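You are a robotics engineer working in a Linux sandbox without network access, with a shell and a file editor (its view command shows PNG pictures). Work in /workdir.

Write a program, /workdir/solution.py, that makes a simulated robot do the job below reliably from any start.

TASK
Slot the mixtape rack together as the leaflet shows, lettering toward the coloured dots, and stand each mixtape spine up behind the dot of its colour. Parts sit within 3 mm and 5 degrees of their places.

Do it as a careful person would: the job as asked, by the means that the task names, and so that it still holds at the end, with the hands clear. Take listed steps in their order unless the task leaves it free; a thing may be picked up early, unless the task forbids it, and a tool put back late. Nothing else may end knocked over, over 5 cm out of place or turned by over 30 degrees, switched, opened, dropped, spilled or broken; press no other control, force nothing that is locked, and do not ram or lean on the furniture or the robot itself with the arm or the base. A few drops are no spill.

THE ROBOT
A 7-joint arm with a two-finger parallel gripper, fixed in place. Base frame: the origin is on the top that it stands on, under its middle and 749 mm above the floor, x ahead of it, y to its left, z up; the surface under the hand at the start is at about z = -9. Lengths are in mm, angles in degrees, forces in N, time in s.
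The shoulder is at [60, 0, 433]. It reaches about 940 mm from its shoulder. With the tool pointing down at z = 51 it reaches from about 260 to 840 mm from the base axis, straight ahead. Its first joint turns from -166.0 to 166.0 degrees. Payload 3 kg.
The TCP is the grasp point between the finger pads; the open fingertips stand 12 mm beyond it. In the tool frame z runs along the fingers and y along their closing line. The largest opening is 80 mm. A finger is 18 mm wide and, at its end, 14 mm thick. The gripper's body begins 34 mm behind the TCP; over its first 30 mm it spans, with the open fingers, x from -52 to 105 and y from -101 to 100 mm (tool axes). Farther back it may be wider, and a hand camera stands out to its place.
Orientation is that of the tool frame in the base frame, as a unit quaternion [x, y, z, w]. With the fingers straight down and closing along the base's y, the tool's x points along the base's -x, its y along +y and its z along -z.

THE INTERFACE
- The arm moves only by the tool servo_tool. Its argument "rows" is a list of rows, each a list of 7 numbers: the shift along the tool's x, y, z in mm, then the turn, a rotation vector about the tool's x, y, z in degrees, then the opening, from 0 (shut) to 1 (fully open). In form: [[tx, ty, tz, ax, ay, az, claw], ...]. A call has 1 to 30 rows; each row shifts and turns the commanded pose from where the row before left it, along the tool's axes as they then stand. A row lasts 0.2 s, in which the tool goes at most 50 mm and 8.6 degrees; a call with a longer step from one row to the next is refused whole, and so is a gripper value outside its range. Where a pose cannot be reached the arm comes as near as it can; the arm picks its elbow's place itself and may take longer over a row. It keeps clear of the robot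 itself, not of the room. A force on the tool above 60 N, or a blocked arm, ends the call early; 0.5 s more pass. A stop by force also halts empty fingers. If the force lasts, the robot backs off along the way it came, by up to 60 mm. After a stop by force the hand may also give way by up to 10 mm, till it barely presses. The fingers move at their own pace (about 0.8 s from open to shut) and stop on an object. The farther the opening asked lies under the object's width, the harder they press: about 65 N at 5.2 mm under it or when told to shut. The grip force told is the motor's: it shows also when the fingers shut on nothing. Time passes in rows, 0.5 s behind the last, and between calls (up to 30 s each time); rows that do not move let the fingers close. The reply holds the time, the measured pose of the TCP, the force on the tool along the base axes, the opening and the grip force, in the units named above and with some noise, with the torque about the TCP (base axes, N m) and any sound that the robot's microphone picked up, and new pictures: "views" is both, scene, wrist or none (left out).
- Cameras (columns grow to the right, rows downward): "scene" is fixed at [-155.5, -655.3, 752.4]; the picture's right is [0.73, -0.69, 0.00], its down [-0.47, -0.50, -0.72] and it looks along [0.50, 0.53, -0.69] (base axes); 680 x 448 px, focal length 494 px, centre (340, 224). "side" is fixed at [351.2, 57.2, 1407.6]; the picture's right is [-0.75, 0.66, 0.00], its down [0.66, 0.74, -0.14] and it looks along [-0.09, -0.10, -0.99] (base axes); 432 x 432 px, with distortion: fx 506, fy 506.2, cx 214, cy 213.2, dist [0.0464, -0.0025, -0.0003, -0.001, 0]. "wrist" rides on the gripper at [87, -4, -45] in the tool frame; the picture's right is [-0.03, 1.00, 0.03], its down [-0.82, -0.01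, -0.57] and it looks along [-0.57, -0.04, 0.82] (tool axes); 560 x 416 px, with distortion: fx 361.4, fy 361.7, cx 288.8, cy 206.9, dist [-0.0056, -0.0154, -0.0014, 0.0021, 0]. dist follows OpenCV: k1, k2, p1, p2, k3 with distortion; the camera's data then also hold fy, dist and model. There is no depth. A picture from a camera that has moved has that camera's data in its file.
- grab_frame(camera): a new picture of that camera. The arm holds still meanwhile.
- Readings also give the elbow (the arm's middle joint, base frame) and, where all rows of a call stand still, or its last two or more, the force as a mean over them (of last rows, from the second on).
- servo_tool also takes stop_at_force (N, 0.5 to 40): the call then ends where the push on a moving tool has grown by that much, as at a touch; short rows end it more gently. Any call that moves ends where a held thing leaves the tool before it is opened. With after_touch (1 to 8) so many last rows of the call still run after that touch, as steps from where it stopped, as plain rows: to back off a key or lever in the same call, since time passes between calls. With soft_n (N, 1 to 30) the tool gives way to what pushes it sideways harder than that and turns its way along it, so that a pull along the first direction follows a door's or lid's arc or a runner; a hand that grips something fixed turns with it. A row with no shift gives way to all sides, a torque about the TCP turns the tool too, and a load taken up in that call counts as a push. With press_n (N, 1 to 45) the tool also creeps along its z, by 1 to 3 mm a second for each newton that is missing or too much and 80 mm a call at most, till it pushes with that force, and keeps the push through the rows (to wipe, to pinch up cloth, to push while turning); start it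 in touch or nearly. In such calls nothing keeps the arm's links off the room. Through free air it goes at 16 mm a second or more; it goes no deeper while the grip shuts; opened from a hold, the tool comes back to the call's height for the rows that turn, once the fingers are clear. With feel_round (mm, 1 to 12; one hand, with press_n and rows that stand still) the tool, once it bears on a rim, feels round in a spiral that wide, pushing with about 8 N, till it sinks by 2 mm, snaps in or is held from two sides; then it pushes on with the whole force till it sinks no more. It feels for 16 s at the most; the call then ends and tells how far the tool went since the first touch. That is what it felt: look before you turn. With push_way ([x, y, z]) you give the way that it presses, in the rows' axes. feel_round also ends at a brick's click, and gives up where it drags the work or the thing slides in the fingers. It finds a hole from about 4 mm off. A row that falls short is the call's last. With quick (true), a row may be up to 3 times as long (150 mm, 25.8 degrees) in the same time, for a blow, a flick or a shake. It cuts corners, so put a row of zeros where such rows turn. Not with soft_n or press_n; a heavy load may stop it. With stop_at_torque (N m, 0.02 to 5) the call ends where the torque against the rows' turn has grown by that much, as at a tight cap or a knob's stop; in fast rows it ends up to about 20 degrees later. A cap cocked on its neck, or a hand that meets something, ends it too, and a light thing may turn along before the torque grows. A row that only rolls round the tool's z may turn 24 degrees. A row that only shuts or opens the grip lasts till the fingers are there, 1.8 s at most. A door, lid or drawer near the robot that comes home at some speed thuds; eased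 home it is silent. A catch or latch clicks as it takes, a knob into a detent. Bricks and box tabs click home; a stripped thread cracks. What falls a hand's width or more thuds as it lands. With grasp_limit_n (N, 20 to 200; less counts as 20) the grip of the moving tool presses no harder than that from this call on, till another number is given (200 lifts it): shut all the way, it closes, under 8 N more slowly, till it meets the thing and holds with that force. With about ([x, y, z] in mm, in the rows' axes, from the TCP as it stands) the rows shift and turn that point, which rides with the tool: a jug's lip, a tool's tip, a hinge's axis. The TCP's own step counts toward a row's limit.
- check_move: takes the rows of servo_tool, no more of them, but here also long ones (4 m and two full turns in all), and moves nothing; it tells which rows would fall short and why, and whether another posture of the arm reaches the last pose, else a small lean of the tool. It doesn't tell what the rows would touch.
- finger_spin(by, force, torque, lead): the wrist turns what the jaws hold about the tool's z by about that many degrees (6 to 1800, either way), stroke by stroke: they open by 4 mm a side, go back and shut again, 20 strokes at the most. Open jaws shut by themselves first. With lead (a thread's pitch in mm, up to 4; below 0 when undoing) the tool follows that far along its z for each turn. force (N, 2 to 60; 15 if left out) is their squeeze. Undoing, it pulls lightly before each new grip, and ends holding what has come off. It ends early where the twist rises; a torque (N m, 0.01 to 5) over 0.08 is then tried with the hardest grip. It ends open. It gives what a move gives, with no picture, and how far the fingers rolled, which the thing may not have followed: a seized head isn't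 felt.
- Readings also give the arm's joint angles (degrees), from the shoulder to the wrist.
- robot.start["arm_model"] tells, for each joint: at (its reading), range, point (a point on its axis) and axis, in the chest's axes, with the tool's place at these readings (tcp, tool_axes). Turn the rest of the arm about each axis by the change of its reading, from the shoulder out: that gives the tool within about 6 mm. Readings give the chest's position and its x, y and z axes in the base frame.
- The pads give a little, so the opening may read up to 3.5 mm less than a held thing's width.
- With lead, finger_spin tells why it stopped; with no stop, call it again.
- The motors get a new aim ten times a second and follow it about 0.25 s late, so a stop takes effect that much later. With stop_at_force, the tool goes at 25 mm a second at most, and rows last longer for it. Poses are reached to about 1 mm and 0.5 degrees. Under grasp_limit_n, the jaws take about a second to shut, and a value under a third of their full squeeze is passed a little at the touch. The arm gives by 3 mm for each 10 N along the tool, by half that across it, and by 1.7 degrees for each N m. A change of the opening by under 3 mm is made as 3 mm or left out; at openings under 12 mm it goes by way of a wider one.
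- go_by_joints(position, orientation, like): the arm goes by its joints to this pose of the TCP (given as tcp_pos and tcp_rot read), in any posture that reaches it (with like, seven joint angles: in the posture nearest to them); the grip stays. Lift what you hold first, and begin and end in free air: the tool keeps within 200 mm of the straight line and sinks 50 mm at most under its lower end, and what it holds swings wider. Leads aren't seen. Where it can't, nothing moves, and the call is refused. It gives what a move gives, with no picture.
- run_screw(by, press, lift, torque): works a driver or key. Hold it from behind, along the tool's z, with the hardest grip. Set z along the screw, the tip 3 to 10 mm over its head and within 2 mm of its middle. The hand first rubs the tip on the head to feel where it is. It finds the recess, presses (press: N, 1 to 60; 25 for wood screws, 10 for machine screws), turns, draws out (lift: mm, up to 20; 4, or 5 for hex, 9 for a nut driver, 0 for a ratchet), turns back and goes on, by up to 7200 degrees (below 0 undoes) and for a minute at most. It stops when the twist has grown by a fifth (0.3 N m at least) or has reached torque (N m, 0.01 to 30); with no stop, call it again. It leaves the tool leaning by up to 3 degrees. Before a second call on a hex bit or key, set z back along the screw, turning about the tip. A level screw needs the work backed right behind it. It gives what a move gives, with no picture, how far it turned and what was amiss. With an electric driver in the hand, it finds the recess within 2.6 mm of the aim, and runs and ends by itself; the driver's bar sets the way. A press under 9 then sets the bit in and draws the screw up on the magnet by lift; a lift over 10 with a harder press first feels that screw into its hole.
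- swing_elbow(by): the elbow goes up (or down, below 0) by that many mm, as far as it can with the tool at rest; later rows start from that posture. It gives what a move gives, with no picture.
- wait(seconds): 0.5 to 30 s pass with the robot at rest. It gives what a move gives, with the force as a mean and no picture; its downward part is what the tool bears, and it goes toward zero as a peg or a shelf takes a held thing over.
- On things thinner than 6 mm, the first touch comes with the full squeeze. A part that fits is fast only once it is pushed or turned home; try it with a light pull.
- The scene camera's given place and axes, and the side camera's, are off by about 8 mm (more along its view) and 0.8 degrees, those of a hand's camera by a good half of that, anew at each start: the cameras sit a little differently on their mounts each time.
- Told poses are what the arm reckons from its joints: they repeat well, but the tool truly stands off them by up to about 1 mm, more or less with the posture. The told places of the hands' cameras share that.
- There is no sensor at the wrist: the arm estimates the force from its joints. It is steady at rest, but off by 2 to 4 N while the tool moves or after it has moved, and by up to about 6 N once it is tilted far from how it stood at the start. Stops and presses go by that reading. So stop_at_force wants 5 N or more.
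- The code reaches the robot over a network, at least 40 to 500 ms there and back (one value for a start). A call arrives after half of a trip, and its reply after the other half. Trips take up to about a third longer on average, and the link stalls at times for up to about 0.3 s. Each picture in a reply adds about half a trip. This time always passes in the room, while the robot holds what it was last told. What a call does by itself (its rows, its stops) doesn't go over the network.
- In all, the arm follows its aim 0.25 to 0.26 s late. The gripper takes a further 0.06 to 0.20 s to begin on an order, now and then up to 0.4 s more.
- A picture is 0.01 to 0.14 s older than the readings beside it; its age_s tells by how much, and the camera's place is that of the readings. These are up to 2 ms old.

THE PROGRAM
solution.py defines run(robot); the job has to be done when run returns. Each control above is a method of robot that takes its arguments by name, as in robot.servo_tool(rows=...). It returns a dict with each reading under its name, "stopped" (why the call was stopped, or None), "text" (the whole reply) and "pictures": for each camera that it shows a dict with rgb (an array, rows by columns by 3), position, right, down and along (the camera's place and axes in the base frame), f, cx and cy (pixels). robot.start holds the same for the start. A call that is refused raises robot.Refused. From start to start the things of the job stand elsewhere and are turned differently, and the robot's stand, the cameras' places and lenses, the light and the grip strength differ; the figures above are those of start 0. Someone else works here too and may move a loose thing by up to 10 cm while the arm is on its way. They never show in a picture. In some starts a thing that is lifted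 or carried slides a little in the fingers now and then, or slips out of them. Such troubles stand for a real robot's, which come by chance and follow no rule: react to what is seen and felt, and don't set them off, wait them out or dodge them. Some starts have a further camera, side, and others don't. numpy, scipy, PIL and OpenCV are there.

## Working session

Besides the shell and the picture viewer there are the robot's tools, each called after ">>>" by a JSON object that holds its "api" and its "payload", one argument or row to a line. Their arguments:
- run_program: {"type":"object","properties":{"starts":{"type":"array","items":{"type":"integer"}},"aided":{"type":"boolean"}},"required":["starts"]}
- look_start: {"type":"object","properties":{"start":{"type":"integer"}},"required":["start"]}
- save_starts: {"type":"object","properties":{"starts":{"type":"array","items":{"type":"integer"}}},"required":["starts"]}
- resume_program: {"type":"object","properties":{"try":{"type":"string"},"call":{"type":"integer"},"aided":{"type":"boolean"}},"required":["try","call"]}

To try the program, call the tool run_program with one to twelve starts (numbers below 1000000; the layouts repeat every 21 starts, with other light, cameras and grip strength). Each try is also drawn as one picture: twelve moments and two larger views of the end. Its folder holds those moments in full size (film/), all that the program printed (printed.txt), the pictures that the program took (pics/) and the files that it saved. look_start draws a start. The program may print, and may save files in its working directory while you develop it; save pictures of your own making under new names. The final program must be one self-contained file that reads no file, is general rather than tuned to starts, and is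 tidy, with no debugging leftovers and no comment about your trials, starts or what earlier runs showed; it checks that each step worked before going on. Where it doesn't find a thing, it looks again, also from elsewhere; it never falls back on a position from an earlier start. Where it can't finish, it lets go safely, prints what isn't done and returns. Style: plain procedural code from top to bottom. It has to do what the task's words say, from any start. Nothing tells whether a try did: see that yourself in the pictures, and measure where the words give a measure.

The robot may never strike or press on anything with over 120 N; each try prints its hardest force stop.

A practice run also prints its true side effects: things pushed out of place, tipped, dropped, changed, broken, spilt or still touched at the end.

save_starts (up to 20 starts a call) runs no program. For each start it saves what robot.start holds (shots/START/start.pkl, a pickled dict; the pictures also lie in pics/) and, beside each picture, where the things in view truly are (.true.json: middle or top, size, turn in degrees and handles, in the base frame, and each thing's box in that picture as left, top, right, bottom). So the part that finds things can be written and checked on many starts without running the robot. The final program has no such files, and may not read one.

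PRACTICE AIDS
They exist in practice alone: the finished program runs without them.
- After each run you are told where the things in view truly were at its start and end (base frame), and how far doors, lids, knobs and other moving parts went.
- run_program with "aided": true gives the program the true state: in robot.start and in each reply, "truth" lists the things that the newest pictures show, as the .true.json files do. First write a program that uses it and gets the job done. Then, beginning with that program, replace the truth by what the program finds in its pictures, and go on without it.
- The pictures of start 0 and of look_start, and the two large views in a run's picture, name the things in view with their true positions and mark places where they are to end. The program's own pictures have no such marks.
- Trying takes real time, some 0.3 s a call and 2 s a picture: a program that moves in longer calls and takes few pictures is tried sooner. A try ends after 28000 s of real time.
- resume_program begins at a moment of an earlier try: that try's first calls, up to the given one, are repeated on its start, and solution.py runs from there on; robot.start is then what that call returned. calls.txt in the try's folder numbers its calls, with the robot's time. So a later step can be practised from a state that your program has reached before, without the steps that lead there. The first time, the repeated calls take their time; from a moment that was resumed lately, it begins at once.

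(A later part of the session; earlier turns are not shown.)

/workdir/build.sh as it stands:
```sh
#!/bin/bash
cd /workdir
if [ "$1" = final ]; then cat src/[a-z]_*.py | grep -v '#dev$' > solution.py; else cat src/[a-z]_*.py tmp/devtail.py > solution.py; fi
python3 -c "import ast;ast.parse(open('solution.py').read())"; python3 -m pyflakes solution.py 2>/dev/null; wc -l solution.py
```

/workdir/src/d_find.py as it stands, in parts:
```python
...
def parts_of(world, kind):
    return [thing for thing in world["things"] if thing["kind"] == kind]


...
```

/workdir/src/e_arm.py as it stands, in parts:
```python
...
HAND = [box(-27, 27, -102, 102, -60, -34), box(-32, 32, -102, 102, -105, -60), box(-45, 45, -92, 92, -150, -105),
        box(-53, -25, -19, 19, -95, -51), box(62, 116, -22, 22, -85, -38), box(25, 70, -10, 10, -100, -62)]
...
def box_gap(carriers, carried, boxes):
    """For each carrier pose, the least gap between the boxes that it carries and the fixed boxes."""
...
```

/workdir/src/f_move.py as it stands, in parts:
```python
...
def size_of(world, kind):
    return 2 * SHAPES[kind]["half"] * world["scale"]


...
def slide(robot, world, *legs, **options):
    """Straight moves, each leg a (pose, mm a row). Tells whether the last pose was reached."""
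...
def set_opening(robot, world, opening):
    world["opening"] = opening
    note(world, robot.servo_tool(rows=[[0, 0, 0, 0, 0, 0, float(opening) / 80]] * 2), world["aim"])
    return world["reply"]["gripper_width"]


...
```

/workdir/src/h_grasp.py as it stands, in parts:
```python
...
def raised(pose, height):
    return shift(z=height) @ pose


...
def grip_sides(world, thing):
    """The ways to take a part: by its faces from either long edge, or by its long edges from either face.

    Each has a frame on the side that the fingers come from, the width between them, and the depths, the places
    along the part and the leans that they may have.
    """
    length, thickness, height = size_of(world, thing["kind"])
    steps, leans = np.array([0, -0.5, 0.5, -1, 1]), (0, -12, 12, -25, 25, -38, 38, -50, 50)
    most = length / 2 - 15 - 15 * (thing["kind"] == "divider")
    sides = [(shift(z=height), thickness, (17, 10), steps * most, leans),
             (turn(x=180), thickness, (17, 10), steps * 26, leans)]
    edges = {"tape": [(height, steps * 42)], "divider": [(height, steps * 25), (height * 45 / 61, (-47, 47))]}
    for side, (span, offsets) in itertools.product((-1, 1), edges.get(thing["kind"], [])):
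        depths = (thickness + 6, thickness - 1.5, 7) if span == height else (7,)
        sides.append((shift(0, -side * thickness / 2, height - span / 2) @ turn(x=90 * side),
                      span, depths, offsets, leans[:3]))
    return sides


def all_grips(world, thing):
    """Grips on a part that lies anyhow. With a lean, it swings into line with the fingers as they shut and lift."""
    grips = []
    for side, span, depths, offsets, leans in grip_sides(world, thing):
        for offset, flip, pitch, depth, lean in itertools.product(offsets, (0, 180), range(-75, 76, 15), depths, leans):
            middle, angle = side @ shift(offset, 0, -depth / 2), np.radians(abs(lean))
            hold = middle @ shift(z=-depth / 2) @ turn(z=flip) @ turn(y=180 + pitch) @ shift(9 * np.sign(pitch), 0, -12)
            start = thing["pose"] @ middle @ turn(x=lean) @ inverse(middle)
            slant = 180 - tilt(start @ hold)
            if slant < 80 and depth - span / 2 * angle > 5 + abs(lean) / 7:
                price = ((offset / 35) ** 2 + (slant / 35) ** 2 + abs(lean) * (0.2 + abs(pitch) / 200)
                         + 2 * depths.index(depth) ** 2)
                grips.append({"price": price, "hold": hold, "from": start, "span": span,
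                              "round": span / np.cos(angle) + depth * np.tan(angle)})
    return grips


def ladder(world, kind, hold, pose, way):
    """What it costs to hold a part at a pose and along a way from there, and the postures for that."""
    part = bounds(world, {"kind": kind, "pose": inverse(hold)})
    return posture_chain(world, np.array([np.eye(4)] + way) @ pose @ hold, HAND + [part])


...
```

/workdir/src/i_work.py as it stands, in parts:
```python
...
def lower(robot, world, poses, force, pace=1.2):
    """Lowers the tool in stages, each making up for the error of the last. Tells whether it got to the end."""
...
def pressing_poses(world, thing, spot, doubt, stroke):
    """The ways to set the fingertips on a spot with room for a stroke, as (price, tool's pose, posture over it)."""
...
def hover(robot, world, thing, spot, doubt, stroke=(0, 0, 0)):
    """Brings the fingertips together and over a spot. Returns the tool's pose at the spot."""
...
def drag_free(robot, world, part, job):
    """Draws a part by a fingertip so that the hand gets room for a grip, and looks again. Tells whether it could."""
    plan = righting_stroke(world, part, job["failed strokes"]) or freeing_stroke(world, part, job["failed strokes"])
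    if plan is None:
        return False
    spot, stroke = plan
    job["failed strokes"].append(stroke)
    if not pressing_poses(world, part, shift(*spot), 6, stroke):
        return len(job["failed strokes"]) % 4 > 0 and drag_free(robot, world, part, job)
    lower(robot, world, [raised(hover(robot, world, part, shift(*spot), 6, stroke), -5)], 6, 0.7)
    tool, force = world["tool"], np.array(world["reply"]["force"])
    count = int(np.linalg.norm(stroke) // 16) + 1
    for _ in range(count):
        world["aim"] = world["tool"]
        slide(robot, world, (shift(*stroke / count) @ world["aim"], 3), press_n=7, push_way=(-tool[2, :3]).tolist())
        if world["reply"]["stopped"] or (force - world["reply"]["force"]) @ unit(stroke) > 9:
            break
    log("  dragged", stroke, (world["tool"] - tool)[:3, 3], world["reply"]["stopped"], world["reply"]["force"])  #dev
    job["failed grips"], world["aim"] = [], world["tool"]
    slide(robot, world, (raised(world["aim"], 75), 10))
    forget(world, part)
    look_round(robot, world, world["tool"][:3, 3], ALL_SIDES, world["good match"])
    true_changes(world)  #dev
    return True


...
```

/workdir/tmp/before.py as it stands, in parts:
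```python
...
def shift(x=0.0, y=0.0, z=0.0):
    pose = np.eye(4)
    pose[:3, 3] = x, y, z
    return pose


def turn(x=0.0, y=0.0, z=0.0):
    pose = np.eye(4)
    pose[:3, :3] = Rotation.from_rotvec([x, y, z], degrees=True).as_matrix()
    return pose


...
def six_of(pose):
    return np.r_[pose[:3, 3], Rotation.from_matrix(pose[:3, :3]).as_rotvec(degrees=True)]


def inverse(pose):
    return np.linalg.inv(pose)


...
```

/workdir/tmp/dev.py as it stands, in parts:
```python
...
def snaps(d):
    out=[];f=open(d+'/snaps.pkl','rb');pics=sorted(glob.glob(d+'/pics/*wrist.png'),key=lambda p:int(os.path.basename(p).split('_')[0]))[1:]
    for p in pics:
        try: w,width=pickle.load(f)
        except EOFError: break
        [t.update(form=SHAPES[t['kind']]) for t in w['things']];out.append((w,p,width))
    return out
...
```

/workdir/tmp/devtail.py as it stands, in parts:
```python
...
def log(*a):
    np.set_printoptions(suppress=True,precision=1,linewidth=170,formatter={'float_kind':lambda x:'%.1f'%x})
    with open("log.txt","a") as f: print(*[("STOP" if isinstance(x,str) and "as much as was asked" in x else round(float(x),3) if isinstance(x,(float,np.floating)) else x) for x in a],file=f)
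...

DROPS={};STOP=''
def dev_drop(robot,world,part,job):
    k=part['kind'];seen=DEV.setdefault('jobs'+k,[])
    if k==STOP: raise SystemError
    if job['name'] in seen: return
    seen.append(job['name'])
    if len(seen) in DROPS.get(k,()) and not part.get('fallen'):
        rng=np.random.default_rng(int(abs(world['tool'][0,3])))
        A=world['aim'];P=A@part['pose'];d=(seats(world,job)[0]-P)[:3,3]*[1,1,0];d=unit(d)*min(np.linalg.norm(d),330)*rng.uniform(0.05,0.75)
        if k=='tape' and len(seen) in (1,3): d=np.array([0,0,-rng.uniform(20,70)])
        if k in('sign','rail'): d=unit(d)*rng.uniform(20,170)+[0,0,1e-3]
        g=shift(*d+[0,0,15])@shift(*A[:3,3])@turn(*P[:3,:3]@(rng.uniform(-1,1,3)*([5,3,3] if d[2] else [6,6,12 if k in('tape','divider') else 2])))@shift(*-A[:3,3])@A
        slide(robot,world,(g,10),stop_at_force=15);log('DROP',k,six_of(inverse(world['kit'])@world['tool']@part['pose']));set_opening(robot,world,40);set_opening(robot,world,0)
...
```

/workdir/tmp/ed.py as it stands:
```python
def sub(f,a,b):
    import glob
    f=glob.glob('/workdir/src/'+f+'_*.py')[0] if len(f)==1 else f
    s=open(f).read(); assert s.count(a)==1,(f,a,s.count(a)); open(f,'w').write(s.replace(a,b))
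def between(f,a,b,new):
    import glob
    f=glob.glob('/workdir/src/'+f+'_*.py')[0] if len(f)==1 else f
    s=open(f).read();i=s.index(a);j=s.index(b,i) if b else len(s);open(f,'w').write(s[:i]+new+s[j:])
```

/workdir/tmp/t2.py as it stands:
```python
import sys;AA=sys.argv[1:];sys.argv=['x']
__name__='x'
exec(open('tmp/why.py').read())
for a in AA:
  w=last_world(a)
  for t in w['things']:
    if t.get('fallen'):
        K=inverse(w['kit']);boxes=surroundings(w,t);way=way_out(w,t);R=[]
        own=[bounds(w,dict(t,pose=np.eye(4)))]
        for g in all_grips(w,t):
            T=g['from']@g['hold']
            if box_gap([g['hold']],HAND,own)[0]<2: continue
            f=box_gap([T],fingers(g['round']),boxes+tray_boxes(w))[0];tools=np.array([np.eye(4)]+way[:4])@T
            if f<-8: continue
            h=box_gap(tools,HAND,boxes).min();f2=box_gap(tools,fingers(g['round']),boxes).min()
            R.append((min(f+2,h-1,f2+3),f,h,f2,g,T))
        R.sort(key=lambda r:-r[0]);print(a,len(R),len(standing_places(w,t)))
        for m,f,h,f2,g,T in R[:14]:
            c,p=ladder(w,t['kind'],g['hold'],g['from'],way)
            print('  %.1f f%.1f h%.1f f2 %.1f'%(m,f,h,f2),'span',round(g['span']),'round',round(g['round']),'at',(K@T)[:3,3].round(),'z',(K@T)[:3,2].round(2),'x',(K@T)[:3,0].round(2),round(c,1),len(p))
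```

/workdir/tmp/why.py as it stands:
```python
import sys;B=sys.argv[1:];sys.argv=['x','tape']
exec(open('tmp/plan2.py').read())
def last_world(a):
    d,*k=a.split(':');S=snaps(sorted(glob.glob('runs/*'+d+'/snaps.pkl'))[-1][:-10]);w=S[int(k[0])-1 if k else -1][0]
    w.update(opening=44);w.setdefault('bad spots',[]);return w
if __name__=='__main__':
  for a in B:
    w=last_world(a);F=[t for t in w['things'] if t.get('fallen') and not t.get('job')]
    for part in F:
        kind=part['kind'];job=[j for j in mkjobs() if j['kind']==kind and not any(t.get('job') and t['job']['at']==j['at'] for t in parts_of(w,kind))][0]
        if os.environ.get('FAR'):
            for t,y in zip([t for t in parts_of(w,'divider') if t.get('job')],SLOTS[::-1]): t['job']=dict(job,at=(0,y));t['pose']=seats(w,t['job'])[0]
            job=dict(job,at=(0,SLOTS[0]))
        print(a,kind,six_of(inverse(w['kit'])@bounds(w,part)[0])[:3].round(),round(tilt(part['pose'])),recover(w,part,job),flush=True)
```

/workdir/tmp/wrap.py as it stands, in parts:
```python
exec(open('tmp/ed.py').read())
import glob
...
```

```bash
cd /workdir && cat > tmp/e1.py <<'EOF'
exec(open('tmp/ed.py').read())
sub('i','''    spot, stroke = plan
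    job["failed strokes"].append(stroke)
    if not pressing_poses(world, part, shift(*spot), 6, stroke):
        return len(job["failed strokes"]) % 4 > 0 and drag_free(robot, world, part, job)
    lower(robot, world, [raised(hover(robot, world, part, shift(*spot), 6, stroke), -5)], 6, 0.7)
''','''    middle, stroke = plan
    job["failed strokes"].append(stroke)
    along = part["pose"][:3, 0] * size_of(world, part["kind"])[0]
    spots = [shift(*middle + share * along) for share in (0, -0.2, 0.2, -0.3, 0.3, -0.42, 0.42)]
    spot = next((spot for spot in spots if pressing_poses(world, part, spot, 6, stroke)), None)
    if spot is None:
        return len(job["failed strokes"]) % 4 > 0 and drag_free(robot, world, part, job)
    lower(robot, world, [raised(hover(robot, world, part, spot, 6, stroke), -5)], 6, 0.7)
''')
sub('h','''    sides = [(shift(z=height), thickness, (17, 10), steps * most, leans),
''','''    ends = [-most - 10, most + 10] if thing["kind"] == "tape" else []
    sides = [(shift(z=height), thickness, (17, 10), [*steps * most, *ends], leans),
''')
sub('h','''    grips = []
    for side, span, depths''','''    grips, length = [], size_of(world, thing["kind"])[0]
    for side, span, depths''')
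sub('h','''            if slant < 80 and depth - span / 2 * angle > 5 + abs(lean) / 7:
''','''            firm = depth - span / 2 * angle > 5 + abs(lean) / 7 and abs((hold @ shift(z=6))[0, 3]) < length / 2 - 2
            if slant < 80 and firm:
''')
EOF
python3 tmp/e1.py; python3 tmp/why.py start122:80 start122 035_start104;  python3 tmp/t2.py start122 | head -5
```

```text
start122:80 tape [  66. -206.   28.] 49 DRAG[-160.    3.] [3s span16 slant18 t17/3p1 tilt0 at [105. 286.]] t5/2p1 SEAT
start122 tape [  66. -206.   28.] 49 DRAG[60. -4.] [2s span16 slant32 t20/2p3 tilt0 at [   0. -276.]] t6/1p1 SEAT
035_start104 tape [  80. -208.   27.] 52 DRAG[-190.   -1.] [2s span16 slant27 t10/3p0 tilt0 at [-106.  288.]] t2/1p0 SEAT
start122 373 116
  -0.3 f-2.3 h1.8 f2 -2.3 span 16 round 34 at [  87. -186.   51.] z [-0.71 -0.13 -0.7 ] x [-0.71  0.13  0.69] inf 0
  -1.6 f-3.6 h6.9 f2 -3.6 span 67 round 71 at [  30. -209.   34.] z [ 0.26  0.47 -0.84] x [ 0.97 -0.13  0.23] 0.4 9
  -1.6 f-3.6 h6.9 f2 -3.6 span 67 round 71 at [  30. -209.   34.] z [ 0.26  0.47 -0.84] x [-0.97  0.13 -0.23] 0.4 9
  -1.6 f-3.6 h-0.5 f2 -3.6 span 67 round 71 at [  24. -208.   33.] z [ 0.    0.49 -0.87] x [-1.  0. -0.] 0.2 9
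```

```bash
cd /workdir && cat >> tmp/t2.py <<'EOF'
        for m,f,h,f2,g,T in [r for r in R if (K@r[5])[0,3]>92 and r[1]>0][:14]:
            tools=np.array([np.eye(4)]+way[:4])@T
            G=np.array([[box_gap(tools,[hb],[b]).min() for b in boxes] for hb in HAND]);i,j=np.unravel_index(G.argmin(),G.shape)
            print('  >h%.1f'%h,'hand',i,'box',(K@boxes[j][0])[:3,3].round(),'round',round(g['round']),'at',(K@T)[:3,3].round(),'z',(K@T)[:3,2].round(2),'x',(K@T)[:3,0].round(2),ladder(w,t['kind'],g['hold'],g['from'],way)[0])
EOF
python3 tmp/t2.py start122 | grep '>'
```

```text
  >h-1.4 hand 5 box [58.  0. 74.] round 34 at [  97. -186.   50.] z [-0.26 -0.18 -0.95] x [-0.97  0.05  0.25] 0.2672788837788057
  >h-3.3 hand 4 box [58.  0. 74.] round 34 at [ 111. -186.   51.] z [-0.5  -0.16 -0.85] x [-0.87  0.1   0.49] 0.27994102688328365
  >h-6.1 hand 4 box [321. 218. 108.] round 34 at [ 101. -186.   51.] z [-0.5  -0.16 -0.85] x [ 0.87 -0.1  -0.49] 0.26563401092613237
  >h-6.9 hand 4 box [321. 218. 108.] round 34 at [ 111. -186.   51.] z [-0.5  -0.16 -0.85] x [ 0.87 -0.1  -0.49] 0.307569990359726
  >h-8.2 hand 4 box [58.  0. 74.] round 34 at [ 101. -186.   51.] z [-0.5  -0.16 -0.85] x [-0.87  0.1   0.49] 0.23230029875422892
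  >h-8.3 hand 4 box [58.  0. 74.] round 34 at [ 107. -186.   50.] z [-0.26 -0.18 -0.95] x [-0.97  0.05  0.25] 0.2561740741122105
  >h-8.5 hand 2 box [321. 218. 108.] round 34 at [ 105. -186.   51.] z [-0.71 -0.13 -0.7 ] x [ 0.71 -0.13 -0.69] inf
  >h-8.5 hand 2 box [321. 218. 108.] round 34 at [ 105. -186.   51.] z [-0.71 -0.13 -0.7 ] x [-0.71  0.13  0.69] inf
  >h-8.6 hand 5 box [58.  0. 74.] round 26 at [  97. -185.   49.] z [-0.26 -0.39 -0.88] x [-0.97  0.11  0.24] 0.454576098633004
  >h-8.9 hand 4 box [321. 218. 108.] round 34 at [ 113. -186.   48.] z [ 0.   -0.19 -0.98] x [ 1. -0.  0.] 0.3727892088688591
  >h-9.8 hand 4 box [321. 218. 108.] round 34 at [  97. -186.   50.] z [-0.26 -0.18 -0.95] x [ 0.97 -0.05 -0.25] 0.33619051802752026
  >h-10.4 hand 4 box [321. 218. 108.] round 34 at [ 107. -186.   50.] z [-0.26 -0.18 -0.95] x [ 0.97 -0.05 -0.25] 0.3174934827930481
  >h-11.2 hand 3 box [58.  0. 74.] round 16 at [ 103. -179.   51.] z [-0.   -0.75 -0.66] x [ 1. -0.  0.] 1.8718455200296016
  >h-11.3 hand 4 box [58.  0. 74.] round 26 at [ 107. -185.   49.] z [-0.26 -0.39 -0.88] x [-0.97  0.11  0.24] 0.43773701323515035
```

```bash
cd /workdir && cp tmp/src_bak_036/h_grasp.py /tmp/h_old.py && cat > tmp/e1.py <<'EOF'
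exec(open('tmp/ed.py').read())
sub('h','''    ends = [-most - 10, most + 10] if thing["kind"] == "tape" else []
    sides = [(shift(z=height), thickness, (17, 10), [*steps * most, *ends], leans),
''','''    sides = [(shift(z=height), thickness, (17, 10), steps * most, leans),
''')
sub('h','''    grips, length = [], size_of(world, thing["kind"])[0]
    for side, span, depths''','''    grips = []
    for side, span, depths''')
sub('h','''            firm = depth - span / 2 * angle > 5 + abs(lean) / 7 and abs((hold @ shift(z=6))[0, 3]) < length / 2 - 2
            if slant < 80 and firm:
''','''            if slant < 80 and depth - span / 2 * angle > 5 + abs(lean) / 7:
''')
sub('tmp/devtail.py','''    if len(seen) in DROPS''','''    if TOPPLE and k=='tape' and not part.get('fallen') and (inverse(world['kit'])@world['tool'])[1,3]>-262*world['scale']:
        rng=np.random.default_rng(int(abs(world['tool'][0,3])));K=world['kit'][:3,:3]
        P=part['move']['from'];P=shift(*K@[rng.uniform(-4,4),rng.uniform(0,5),rng.uniform(25,45)])@shift(*P[:3,3])@turn(*K@[-rng.uniform(7,11),0,rng.uniform(-3,3)])@shift(*-P[:3,3])@P
        slide(robot,world,(P@inverse(part['pose']),5),stop_at_force=10);log('DROP',k,six_of(inverse(world['kit'])@world['tool']@part['pose']));set_opening(robot,world,30);slide(robot,world,(raised(world['aim'],50),10));set_opening(robot,world,0)
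    if len(seen) in DROPS''')
sub('tmp/devtail.py',"DROPS={};STOP=''","DROPS={};STOP='';TOPPLE=1")
EOF
python3 tmp/e1.py; ./build.sh; python3 - <<'EOF'
exec(open('/workdir/tmp/dev.py').read())
S=snaps('/workdir/runs/037_start122');w=S[20][0]
print([((inverse(w['kit'])@t['pose'])[:2,3]/w['scale']).round() for t in parts_of(w,'tape')])
EOF
```

```text
2130 solution.py
[array([ -75., -255.]), array([  75., -236.]), array([  75., -274.]), array([  75., -312.]), array([ -75., -331.]), array([  75., -350.]), array([ -75., -369.]), array([ -82., -293.]), array([  75., -389.])]
```

>>> {"api": "run_program", "payload": {
  "starts": [1014,1015,1016,1017,1018,1019,1020,1021,1022,1025],
  "aided": true
}}

```text
start 1014: the program ran to its end; ended at 1620 s after 682 calls; force stops 1, the hardest at 60 N; side effects: none; picture: runs/038_start1014/film.png
truly, at the start (base frame, mm): rack divider middle [255.0, 250.0, 39.0], turned -170.0 degrees; rack divider middle [263.0, 204.0, 39.0], turned 11.0 degrees; rack divider middle [272.0, 158.0, 39.0], turned -170.0 degrees; rack divider middle [280.0, 112.0, 39.0], turned -170.0 degrees; front rail middle [194.0, -131.0, 27.0], turned 110.0 degrees; rack sign middle [447.0, -88.0, 58.0], turned 100.0 degrees; red mixtape middle [469.0, -466.0, 43.0], turned -170.0 degrees; orange mixtape middle [306.0, -440.0, 43.0], turned 10.0 degrees; yellow mixtape middle [446.0, -396.0, 43.0], turned -170.0 degrees; green mixtape middle [300.0, -404.0, 43.0], turned -170.0 degrees; teal mixtape middle [420.0, -325.0, 43.0], turned -170.0 degrees; blue mixtape middle [313.0, -476.0, 43.0], turned -170.0 degrees; purple mixtape middle [453.0, -432.0, 43.0], turned -170.0 degrees; pink mixtape middle [440.0, -359.0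, 43.0], turned -170.0 degrees; white mixtape middle [293.0, -367.0, 43.0], turned 10.0 degrees; tape rack base middle [321.0, -111.0, 25.0], turned -80.0 degrees
truly, at the end (base frame, mm): rack divider middle [291.0, 49.0, 44.0], turned -166.0 degrees; rack divider middle [318.0, -56.0, 44.0], turned 15.0 degrees; rack divider middle [346.0, -161.0, 44.0], turned -165.0 degrees; rack divider middle [374.0, -266.0, 44.0], turned -165.0 degrees; front rail middle [275.0, -123.0, 56.0], turned 105.0 degrees; rack sign middle [390.0, -93.0, 87.0], turned -75.0 degrees; red mixtape middle [296.0, 29.0, 64.0], turned -164.0 degrees; orange mixtape middle [305.0, -3.0, 64.0], turned -164.0 degrees; yellow mixtape middle [312.0, -36.0, 64.0], turned 14.0 degrees; green mixtape middle [324.0, -76.0, 64.0], turned 14.0 degrees; teal mixtape middle [333.0, -108.0, 64.0], turned -166.0 degrees; blue mixtape middle [340.0, -141.0, 64.0], turned -165.0 degrees; purple mixtape middle [351.0, -181.0, 64.0], turned -165.0 degrees; pink mixtape middle [360.0, -213.0, 64.0], turned -165.0 degrees; white mixtape middle [368.0, -246.0, 64.0], turned -165.0 degrees; tape rack base middle [332.0, -108.0, 25.0], turned -75.0 degrees
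the mixtape for dot 5: the fingers don't hold it
the mixtape for dot 5: no grip brings it to its place
the mixtape for dot 9: the fingers don't hold it
The rack is built and all mixtapes are in their places.

start 1015: the program ran to its end; ended at 1394 s after 580 calls; force stops 0; side effects: wj swift foot tipped; wj swift collar tipped; wj swift knob tipped; picture: runs/038_start1015/film.png
truly, at the start (base frame, mm): rack divider middle [345.0, 132.0, 36.0], turned 171.0 degrees; rack divider middle [346.0, 86.0, 36.0], turned 171.0 degrees; rack divider middle [331.0, 42.0, 36.0], turned 171.0 degrees; rack divider middle [324.0, -4.0, 36.0], turned 171.0 degrees; front rail middle [166.0, -204.0, 24.0], turned 81.0 degrees; rack sign middle [414.0, -243.0, 55.0], turned 81.0 degrees; red mixtape middle [304.0, -599.0, 40.0], turned 171.0 degrees; orange mixtape middle [171.0, -524.0, 40.0], turned 172.0 degrees; yellow mixtape middle [315.0, -528.0, 40.0], turned 171.0 degrees; green mixtape middle [177.0, -488.0, 40.0], turned 171.0 degrees; teal mixtape middle [326.0, -456.0, 40.0], turned 171.0 degrees; blue mixtape middle [165.0, -559.0, 40.0], turned 171.0 degrees; purple mixtape middle [309.0, -563.0, 40.0], turned 171.0 degrees; pink mixtape middle [320.0, -492.0, 40.0], turned -10.0 degrees; white mixtape middle [182.0, -452.0, 40.0], turned 171.0 degrees; tape rack base middle [290.0, -223.0, 23.0], turned -99.0 degrees
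truly, at the end (base frame, mm): rack divider middle [315.0, -66.0, 41.0], turned 171.0 degrees; rack divider middle [298.0, -171.0, 41.0], turned 171.0 degrees; rack divider middle [282.0, -276.0, 41.0], turned 171.0 degrees; rack divider middle [266.0, -381.0, 41.0], turned 171.0 degrees; front rail middle [233.0, -215.0, 53.0], turned 81.0 degrees; rack sign middle [348.0, -232.0, 83.0], turned -99.0 degrees; red mixtape middle [312.0, -86.0, 60.0], turned -9.0 degrees; orange mixtape middle [306.0, -118.0, 60.0], turned -9.0 degrees; yellow mixtape middle [302.0, -152.0, 60.0], turned 171.0 degrees; green mixtape middle [295.0, -191.0, 60.0], turned 171.0 degrees; teal mixtape middle [290.0, -224.0, 60.0], turned -8.0 degrees; blue mixtape middle [285.0, -257.0, 60.0], turned 171.0 degrees; purple mixtape middle [279.0, -296.0, 60.0], turned 171.0 degrees; pink mixtape middle [274.0, -329.0, 60.0], turned 171.0 degrees; white mixtape middle [269.0, -362.0, 60.0], turned 171.0 degrees; tape rack base middle [290.0, -224.0, 23.0], turned -99.0 degrees
the mixtape for dot 5: the fingers don't hold it
the mixtape for dot 9: the fingers don't hold it
The rack is built and all mixtapes are in their places.

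start 1016: the program ran to its end; ended at 1611 s after 710 calls; force stops 0; side effects: none; picture: runs/038_start1016/film.png
truly, at the start (base frame, mm): rack divider middle [330.0, 103.0, 36.0], turned 167.0 degrees; rack divider middle [320.0, 58.0, 36.0], turned 167.0 degrees; rack divider middle [310.0, 13.0, 36.0], turned 167.0 degrees; rack divider middle [300.0, -33.0, 36.0], turned 167.0 degrees; front rail middle [126.0, -225.0, 23.0], turned 77.0 degrees; rack sign middle [375.0, -281.0, 54.0], turned 77.0 degrees; red mixtape middle [239.0, -634.0, 40.0], turned 167.0 degrees; orange mixtape middle [109.0, -549.0, 40.0], turned 167.0 degrees; yellow mixtape middle [255.0, -563.0, 40.0], turned 167.0 degrees; green mixtape middle [118.0, -513.0, 40.0], turned 167.0 degrees; teal mixtape middle [271.0, -491.0, 40.0], turned 167.0 degrees; blue mixtape middle [101.0, -585.0, 40.0], turned 167.0 degrees; purple mixtape middle [247.0, -599.0, 40.0], turned 167.0 degrees; pink mixtape middle [263.0, -527.0, 40.0], turned 167.0 degrees; white mixtape middle [126.0, -477.0, 40.0], turned 167.0 degrees; tape rack base middle [250.0, -253.0, 22.0], turned -103.0 degrees
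truly, at the end (base frame, mm): rack divider middle [286.0, -95.0, 40.0], turned 167.0 degrees; rack divider middle [262.0, -200.0, 40.0], turned 167.0 degrees; rack divider middle [238.0, -306.0, 40.0], turned 167.0 degrees; rack divider middle [215.0, -411.0, 40.0], turned 167.0 degrees; front rail middle [193.0, -240.0, 52.0], turned 77.0 degrees; rack sign middle [308.0, -266.0, 83.0], turned -103.0 degrees; red mixtape middle [282.0, -115.0, 61.0], turned 168.0 degrees; orange mixtape middle [274.0, -148.0, 60.0], turned -12.0 degrees; yellow mixtape middle [267.0, -181.0, 60.0], turned -13.0 degrees; green mixtape middle [257.0, -220.0, 60.0], turned 167.0 degrees; teal mixtape middle [250.0, -253.0, 60.0], turned 167.0 degrees; blue mixtape middle [242.0, -286.0, 60.0], turned 167.0 degrees; purple mixtape middle [233.0, -326.0, 60.0], turned 166.0 degrees; pink mixtape middle [227.0, -359.0, 60.0], turned -14.0 degrees; white mixtape middle [219.0, -392.0, 60.0], turned 167.0 degrees; tape rack base middle [250.0, -253.0, 22.0], turned -103.0 degrees
the mixtape for dot 5: the fingers don't hold it
the mixtape for dot 5: no grip brings it to its place
the mixtape for dot 9: the fingers don't hold it
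the mixtape for dot 5: the arm was stopped on its way (the held thing left the tool; the commanded pose is now the measured one)
The rack is built and all mixtapes are in their places.

start 1017: the program ran to its end; ended at 1579 s after 630 calls; force stops 0; side effects: none; picture: runs/038_start1017/film.png
truly, at the start (base frame, mm): rack divider middle [274.0, 185.0, 35.0], turned -168.0 degrees; rack divider middle [284.0, 139.0, 35.0], turned -168.0 degrees; rack divider middle [294.0, 92.0, 35.0], turned -168.0 degrees; rack divider middle [304.0, 45.0, 35.0], turned -168.0 degrees; front rail middle [225.0, -211.0, 22.0], turned 102.0 degrees; rack sign middle [482.0, -156.0, 54.0], turned 102.0 degrees; red mixtape middle [508.0, -546.0, 39.0], turned -168.0 degrees; orange mixtape middle [350.0, -522.0, 39.0], turned -168.0 degrees; yellow mixtape middle [492.0, -472.0, 39.0], turned -168.0 degrees; green mixtape middle [333.0, -487.0, 39.0], turned -168.0 degrees; teal mixtape middle [476.0, -398.0, 39.0], turned -168.0 degrees; blue mixtape middle [358.0, -559.0, 39.0], turned -168.0 degrees; purple mixtape middle [500.0, -509.0, 39.0], turned -168.0 degrees; pink mixtape middle [484.0, -435.0, 39.0], turned -168.0 degrees; white mixtape middle [334.0, -448.0, 39.0], turned -168.0 degrees; tape rack base middle [353.0, -183.0, 21.0], turned -78.0 degrees
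truly, at the end (base frame, mm): rack divider middle [318.0, -20.0, 40.0], turned -168.0 degrees; rack divider middle [342.0, -129.0, 40.0], turned -168.0 degrees; rack divider middle [365.0, -238.0, 40.0], turned -168.0 degrees; rack divider middle [389.0, -347.0, 40.0], turned -167.0 degrees; front rail middle [294.0, -196.0, 52.0], turned 102.0 degrees; rack sign middle [413.0, -171.0, 84.0], turned -78.0 degrees; red mixtape middle [323.0, -40.0, 61.0], turned 13.0 degrees; orange mixtape middle [330.0, -74.0, 61.0], turned 12.0 degrees; yellow mixtape middle [337.0, -108.0, 60.0], turned -168.0 degrees; green mixtape middle [346.0, -149.0, 61.0], turned -168.0 degrees; teal mixtape middle [354.0, -183.0, 60.0], turned -168.0 degrees; blue mixtape middle [362.0, -217.0, 60.0], turned -168.0 degrees; purple mixtape middle [371.0, -258.0, 60.0], turned -168.0 degrees; pink mixtape middle [377.0, -292.0, 61.0], turned 12.0 degrees; white mixtape middle [385.0, -327.0, 60.0], turned -168.0 degrees; tape rack base middle [354.0, -183.0, 21.0], turned -78.0 degrees
the mixtape for dot 5: the fingers don't hold it
the mixtape for dot 5: the fingers don't hold it
the mixtape for dot 5: the fingers don't hold it
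the mixtape for dot 9: the fingers don't hold it
The rack is built and all mixtapes are in their places.

start 1018: the program ran to its end; ended at 2805 s after 1145 calls; force stops 0; side effects: none; picture: runs/038_start1018/film.png
truly, at the start (base frame, mm): rack divider middle [276.0, -619.0, 36.0], turned -3.0 degrees; rack divider middle [278.0, -572.0, 36.0], turned -3.0 degrees; rack divider middle [287.0, -526.0, 36.0], turned -3.0 degrees; rack divider middle [284.0, -478.0, 36.0], turned -3.0 degrees; front rail middle [427.0, -256.0, 23.0], turned -93.0 degrees; rack sign middle [168.0, -241.0, 55.0], turned -93.0 degrees; red mixtape middle [247.0, 136.0, 40.0], turned -3.0 degrees; orange mixtape middle [391.0, 72.0, 40.0], turned -3.0 degrees; yellow mixtape middle [242.0, 62.0, 40.0], turned -3.0 degrees; green mixtape middle [388.0, 34.0, 40.0], turned -3.0 degrees; teal mixtape middle [238.0, -13.0, 40.0], turned -3.0 degrees; blue mixtape middle [393.0, 109.0, 40.0], turned -3.0 degrees; purple mixtape middle [245.0, 99.0, 40.0], turned -3.0 degrees; pink mixtape middle [240.0, 25.0, 40.0], turned -3.0 degrees; white mixtape middle [386.0, -3.0, 40.0], turned -3.0 degrees; tape rack base middle [298.0, -249.0, 22.0], turned 87.0 degrees
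truly, at the end (base frame, mm): rack divider middle [288.0, -412.0, 41.0], turned -4.0 degrees; rack divider middle [295.0, -302.0, 41.0], turned -4.0 degrees; rack divider middle [301.0, -192.0, 41.0], turned -4.0 degrees; rack divider middle [308.0, -82.0, 41.0], turned -4.0 degrees; front rail middle [358.0, -251.0, 53.0], turned -94.0 degrees; rack sign middle [238.0, -243.0, 84.0], turned 87.0 degrees; red mixtape middle [290.0, -391.0, 61.0], turned -3.0 degrees; orange mixtape middle [292.0, -357.0, 61.0], turned 177.0 degrees; yellow mixtape middle [295.0, -323.0, 61.0], turned -3.0 degrees; green mixtape middle [296.0, -282.0, 61.0], turned -3.0 degrees; teal mixtape middle [299.0, -247.0, 61.0], turned -3.0 degrees; blue mixtape middle [301.0, -213.0, 61.0], turned 176.0 degrees; purple mixtape middle [303.0, -172.0, 61.0], turned -3.0 degrees; pink mixtape middle [201.0, 28.0, 40.0], turned -3.0 degrees; white mixtape middle [308.0, -103.0, 61.0], turned -4.0 degrees; tape rack base middle [298.0, -247.0, 22.0], turned 87.0 degrees
the mixtape for dot 5: the fingers don't hold it
the mixtape for dot 5: the fingers did not get round it
the mixtape for dot 5: the fingers did not get round it
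the mixtape for dot 5: it is stuck in its holder
the mixtape for dot 4: the fingers don't hold it
the mixtape for dot 8: the arm refused a move (it found no way there; nothing moved)
the mixtape for dot 8: the arm refused a move (it found no way there; nothing moved)
the mixtape for dot 8: the arm refused a move (it found no way there; nothing moved)
the mixtape for dot 8: the arm refused a move (it found no way there; nothing moved)
the mixtape for dot 8: the arm refused a move (it found no way there; nothing moved)
the mixtape for dot 8: the arm refused a move (it found no way there; nothing moved)
the mixtape for dot 8: the arm refused a move (it found no way there; nothing moved)
the mixtape for dot 8: the fingers did not get round it
the mixtape for dot 9: the fingers don't hold it
the mixtape for dot 8: the arm refused a move (it found no way there; nothing moved)
the mixtape for dot 8: the arm refused a move (it found no way there; nothing moved)
the mixtape for dot 8: the arm refused a move (it found no way there; nothing moved)
the mixtape for dot 8: the arm refused a move (it found no way there; nothing moved)
the mixtape for dot 8: the fingers did not get round it
the mixtape for dot 8: it caught on something
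the mixtape for dot 8: the fingers did not get round it
gave up

start 1019: the program ran to its end; ended at 1533 s after 700 calls; force stops 0; side effects: none; picture: runs/038_start1019/film.png
truly, at the start (base frame, mm): rack divider middle [317.0, -56.0, 39.0], turned 173.0 degrees; rack divider middle [312.0, -102.0, 39.0], turned 173.0 degrees; rack divider middle [306.0, -148.0, 39.0], turned 173.0 degrees; rack divider middle [306.0, -195.0, 39.0], turned 173.0 degrees; front rail middle [145.0, -408.0, 27.0], turned -89.0 degrees; rack sign middle [399.0, -435.0, 58.0], turned 83.0 degrees; red mixtape middle [298.0, -801.0, 43.0], turned 173.0 degrees; orange mixtape middle [160.0, -728.0, 43.0], turned 173.0 degrees; yellow mixtape middle [307.0, -728.0, 43.0], turned 173.0 degrees; green mixtape middle [165.0, -691.0, 43.0], turned 173.0 degrees; teal mixtape middle [316.0, -655.0, 43.0], turned 173.0 degrees; blue mixtape middle [156.0, -764.0, 43.0], turned 173.0 degrees; purple mixtape middle [302.0, -764.0, 43.0], turned 173.0 degrees; pink mixtape middle [311.0, -691.0, 43.0], turned 173.0 degrees; white mixtape middle [169.0, -655.0, 43.0], turned 173.0 degrees; mixtape rack leaflet middle [573.0, -265.0, 124.0], turned -100.0 degrees
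truly, at the end (base frame, mm): rack divider middle [279.0, -365.0, 44.0], turned 173.0 degrees; rack divider middle [265.0, -473.0, 44.0], turned 173.0 degrees; rack divider middle [292.0, -257.0, 44.0], turned -7.0 degrees; rack divider middle [252.0, -580.0, 44.0], turned 173.0 degrees; front rail middle [214.0, -411.0, 56.0], turned -97.0 degrees; rack sign middle [331.0, -427.0, 87.0], turned -97.0 degrees; red mixtape middle [291.0, -278.0, 64.0], turned 173.0 degrees; orange mixtape middle [287.0, -311.0, 64.0], turned 173.0 degrees; yellow mixtape middle [282.0, -345.0, 64.0], turned 173.0 degrees; green mixtape middle [277.0, -385.0, 64.0], turned 172.0 degrees; teal mixtape middle [272.0, -419.0, 64.0], turned -7.0 degrees; blue mixtape middle [268.0, -452.0, 64.0], turned 173.0 degrees; purple mixtape middle [263.0, -493.0, 64.0], turned 172.0 degrees; pink mixtape middle [258.0, -526.0, 64.0], turned -7.0 degrees; white mixtape middle [255.0, -560.0, 64.0], turned 173.0 degrees; tape rack base middle [272.0, -419.0, 25.0], turned -97.0 degrees
divider 2: the arm was stopped on its way (the held thing left the tool; the commanded pose is now the measured one)
the mixtape for dot 1: the fingers did not get round it
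the mixtape for dot 1: the fingers did not get round it
the mixtape for dot 5: the fingers don't hold it
the mixtape for dot 8: the fingers don't hold it
the mixtape for dot 9: the fingers don't hold it
The rack is built and all mixtapes are in their places.

start 1020: the program ran to its end; ended at 1947 s after 807 calls; force stops 1, the hardest at 60 N; side effects: wj swift foot tipped; wj swift collar tipped; wj swift knob tipped; picture: runs/038_start1020/film.png
truly, at the start (base frame, mm): rack divider middle [284.0, 188.0, 32.0], turned -175.0 degrees; rack divider middle [287.0, 144.0, 32.0], turned -175.0 degrees; rack divider middle [291.0, 99.0, 32.0], turned -176.0 degrees; rack divider middle [295.0, 54.0, 32.0], turned -175.0 degrees; front rail middle [189.0, -174.0, 20.0], turned 95.0 degrees; rack sign middle [435.0, -154.0, 50.0], turned 94.0 degrees; red mixtape middle [411.0, -519.0, 36.0], turned -175.0 degrees; orange mixtape middle [267.0, -478.0, 36.0], turned -175.0 degrees; yellow mixtape middle [406.0, -449.0, 36.0], turned -175.0 degrees; green mixtape middle [264.0, -442.0, 36.0], turned -174.0 degrees; teal mixtape middle [400.0, -378.0, 36.0], turned 4.0 degrees; blue mixtape middle [270.0, -513.0, 36.0], turned -175.0 degrees; purple mixtape middle [408.0, -484.0, 36.0], turned -175.0 degrees; pink mixtape middle [403.0, -413.0, 36.0], turned -175.0 degrees; white mixtape middle [262.0, -407.0, 36.0], turned -175.0 degrees; mixtape rack leaflet middle [591.0, -55.0, 124.0], turned -85.0 degrees
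truly, at the end (base frame, mm): rack divider middle [298.0, 20.0, 37.0], turned -176.0 degrees; rack divider middle [307.0, -84.0, 37.0], turned -176.0 degrees; rack divider middle [316.0, -189.0, 37.0], turned -176.0 degrees; rack divider middle [325.0, -293.0, 37.0], turned -176.0 degrees; front rail middle [255.0, -141.0, 48.0], turned 95.0 degrees; rack sign middle [368.0, -132.0, 78.0], turned -85.0 degrees; red mixtape middle [300.0, 1.0, 56.0], turned -174.0 degrees; orange mixtape middle [303.0, -32.0, 56.0], turned 6.0 degrees; yellow mixtape middle [305.0, -65.0, 56.0], turned 5.0 degrees; green mixtape middle [307.0, -104.0, 56.0], turned 5.0 degrees; teal mixtape middle [311.0, -136.0, 56.0], turned 5.0 degrees; blue mixtape middle [315.0, -169.0, 56.0], turned -176.0 degrees; purple mixtape middle [317.0, -208.0, 56.0], turned -175.0 degrees; pink mixtape middle [320.0, -241.0, 56.0], turned -176.0 degrees; white mixtape middle [323.0, -273.0, 56.0], turned -176.0 degrees; tape rack base middle [311.0, -136.0, 19.0], turned -85.0 degrees
divider 4: the rack can't be found again
divider 4: the fingers did not get round it
the mixtape for dot 5: the fingers don't hold it
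the mixtape for dot 9: the fingers don't hold it
the mixtape for dot 5: it doesn't sit right
The rack is built and all mixtapes are in their places.

start 1021: the program ran to its end; ended at 1647 s after 718 calls; force stops 0; side effects: none; picture: runs/038_start1021/film.png
truly, at the start (base frame, mm): rack divider middle [272.0, -175.0, 35.0], turned -51.0 degrees; rack divider middle [309.0, -149.0, 35.0], turned -51.0 degrees; rack divider middle [344.0, -120.0, 35.0], turned -51.0 degrees; rack divider middle [380.0, -92.0, 35.0], turned -51.0 degrees; front rail middle [629.0, -49.0, 23.0], turned -141.0 degrees; rack sign middle [472.0, 144.0, 54.0], turned -141.0 degrees; red mixtape middle [789.0, 333.0, 39.0], turned -51.0 degrees; orange mixtape middle [837.0, 189.0, 39.0], turned -51.0 degrees; yellow mixtape middle [734.0, 288.0, 39.0], turned -51.0 degrees; green mixtape middle [809.0, 167.0, 39.0], turned -51.0 degrees; teal mixtape middle [678.0, 243.0, 39.0], turned -51.0 degrees; blue mixtape middle [864.0, 212.0, 39.0], turned -51.0 degrees; purple mixtape middle [765.0, 306.0, 39.0], turned 128.0 degrees; pink mixtape middle [706.0, 265.0, 39.0], turned -51.0 degrees; white mixtape middle [781.0, 144.0, 39.0], turned -51.0 degrees; mixtape rack leaflet middle [312.0, 218.0, 136.0], turned 41.0 degrees
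truly, at the end (base frame, mm): rack divider middle [428.0, -53.0, 40.0], turned -51.0 degrees; rack divider middle [510.0, 14.0, 40.0], turned -51.0 degrees; rack divider middle [592.0, 80.0, 40.0], turned -51.0 degrees; rack divider middle [674.0, 147.0, 40.0], turned -51.0 degrees; front rail middle [587.0, 3.0, 52.0], turned -141.0 degrees; rack sign middle [515.0, 92.0, 82.0], turned 39.0 degrees; red mixtape middle [443.0, -40.0, 59.0], turned 129.0 degrees; orange mixtape middle [470.0, -20.0, 60.0], turned -50.0 degrees; yellow mixtape middle [495.0, 1.0, 60.0], turned -51.0 degrees; green mixtape middle [526.0, 26.0, 60.0], turned -51.0 degrees; teal mixtape middle [551.0, 47.0, 60.0], turned 128.0 degrees; blue mixtape middle [576.0, 68.0, 59.0], turned 129.0 degrees; purple mixtape middle [607.0, 93.0, 60.0], turned 128.0 degrees; pink mixtape middle [633.0, 114.0, 60.0], turned 129.0 degrees; white mixtape middle [659.0, 134.0, 60.0], turned 129.0 degrees; tape rack base middle [551.0, 47.0, 22.0], turned 39.0 degrees
the sign: the fingers don't hold it
the mixtape for dot 5: the fingers don't hold it
the mixtape for dot 9: the fingers don't hold it
the mixtape for dot 9: the fingers don't hold it
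the mixtape for dot 9: the arm was stopped on its way (the held thing left the tool; the commanded pose is now the measured one)
The rack is built and all mixtapes are in their places.

start 1022: the program ran to its end; ended at 1374 s after 586 calls; force stops 1, the hardest at 60 N; side effects: none; picture: runs/038_start1022/film.png
truly, at the start (base frame, mm): rack divider middle [317.0, 351.0, 34.0], turned -177.0 degrees; rack divider middle [320.0, 304.0, 34.0], turned -177.0 degrees; rack divider middle [322.0, 257.0, 34.0], turned -177.0 degrees; rack divider middle [325.0, 209.0, 34.0], turned -177.0 degrees; front rail middle [210.0, -34.0, 22.0], turned 102.0 degrees; rack sign middle [467.0, -13.0, 53.0], turned 93.0 degrees; red mixtape middle [431.0, -397.0, 38.0], turned -177.0 degrees; orange mixtape middle [281.0, -349.0, 38.0], turned -177.0 degrees; yellow mixtape middle [427.0, -322.0, 38.0], turned -178.0 degrees; green mixtape middle [279.0, -312.0, 38.0], turned -177.0 degrees; teal mixtape middle [423.0, -248.0, 38.0], turned -177.0 degrees; blue mixtape middle [283.0, -386.0, 38.0], turned -177.0 degrees; purple mixtape middle [429.0, -360.0, 38.0], turned -177.0 degrees; pink mixtape middle [425.0, -285.0, 38.0], turned -177.0 degrees; white mixtape middle [277.0, -274.0, 38.0], turned 3.0 degrees; mixtape rack leaflet middle [625.0, 122.0, 131.0], turned -87.0 degrees
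truly, at the end (base frame, mm): rack divider middle [327.0, 144.0, 39.0], turned -177.0 degrees; rack divider middle [333.0, 34.0, 39.0], turned -177.0 degrees; rack divider middle [339.0, -75.0, 39.0], turned -177.0 degrees; rack divider middle [345.0, -185.0, 39.0], turned -177.0 degrees; front rail middle [276.0, -24.0, 51.0], turned 93.0 degrees; rack sign middle [396.0, -17.0, 83.0], turned -87.0 degrees; red mixtape middle [327.0, 124.0, 59.0], turned 4.0 degrees; orange mixtape middle [329.0, 90.0, 59.0], turned 4.0 degrees; yellow mixtape middle [331.0, 55.0, 59.0], turned 4.0 degrees; green mixtape middle [332.0, 14.0, 59.0], turned 4.0 degrees; teal mixtape middle [335.0, -20.0, 59.0], turned -176.0 degrees; blue mixtape middle [337.0, -55.0, 59.0], turned 3.0 degrees; purple mixtape middle [339.0, -96.0, 59.0], turned 4.0 degrees; pink mixtape middle [342.0, -130.0, 59.0], turned -177.0 degrees; white mixtape middle [344.0, -164.0, 59.0], turned 3.0 degrees; tape rack base middle [336.0, -20.0, 20.0], turned -87.0 degrees
the mixtape for dot 5: the fingers don't hold it
the mixtape for dot 6: the fingers don't hold it
the mixtape for dot 9: the fingers don't hold it
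The rack is built and all mixtapes are in their places.

start 1025: the program ran to its end; ended at 1159 s after 522 calls; force stops 0; side effects: none; picture: runs/038_start1025/film.png
truly, at the start (base frame, mm): rack divider middle [341.0, 243.0, 33.0], turned 174.0 degrees; rack divider middle [336.0, 198.0, 33.0], turned 174.0 degrees; rack divider middle [331.0, 152.0, 33.0], turned 174.0 degrees; rack divider middle [326.0, 107.0, 33.0], turned 174.0 degrees; front rail middle [178.0, -101.0, 21.0], turned 84.0 degrees; rack sign middle [427.0, -128.0, 52.0], turned 84.0 degrees; red mixtape middle [334.0, -489.0, 38.0], turned 174.0 degrees; orange mixtape middle [198.0, -420.0, 38.0], turned 174.0 degrees; yellow mixtape middle [342.0, -418.0, 38.0], turned 174.0 degrees; green mixtape middle [195.0, -383.0, 38.0], turned 174.0 degrees; teal mixtape middle [349.0, -346.0, 38.0], turned 174.0 degrees; blue mixtape middle [194.0, -456.0, 38.0], turned 174.0 degrees; purple mixtape middle [338.0, -454.0, 38.0], turned 174.0 degrees; pink mixtape middle [346.0, -382.0, 38.0], turned 174.0 degrees; white mixtape middle [206.0, -348.0, 38.0], turned 174.0 degrees; mixtape rack leaflet middle [583.0, -80.0, 130.0], turned -96.0 degrees
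truly, at the end (base frame, mm): rack divider middle [319.0, 45.0, 38.0], turned 174.0 degrees; rack divider middle [308.0, -61.0, 38.0], turned 174.0 degrees; rack divider middle [297.0, -167.0, 38.0], turned 174.0 degrees; rack divider middle [285.0, -273.0, 38.0], turned 174.0 degrees; front rail middle [244.0, -109.0, 50.0], turned 84.0 degrees; rack sign middle [360.0, -119.0, 80.0], turned -96.0 degrees; red mixtape middle [316.0, 25.0, 58.0], turned -5.0 degrees; orange mixtape middle [313.0, -8.0, 58.0], turned -6.0 degrees; yellow mixtape middle [310.0, -41.0, 58.0], turned 174.0 degrees; green mixtape middle [306.0, -81.0, 58.0], turned -5.0 degrees; teal mixtape middle [303.0, -114.0, 58.0], turned 175.0 degrees; blue mixtape middle [300.0, -147.0, 58.0], turned -6.0 degrees; purple mixtape middle [295.0, -187.0, 58.0], turned 174.0 degrees; pink mixtape middle [291.0, -220.0, 58.0], turned -6.0 degrees; white mixtape middle [287.0, -253.0, 58.0], turned 174.0 degrees; tape rack base middle [302.0, -114.0, 20.0], turned -96.0 degrees
the mixtape for dot 5: the fingers don't hold it
the mixtape for dot 9: the fingers don't hold it
The rack is built and all mixtapes are in their places.
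```

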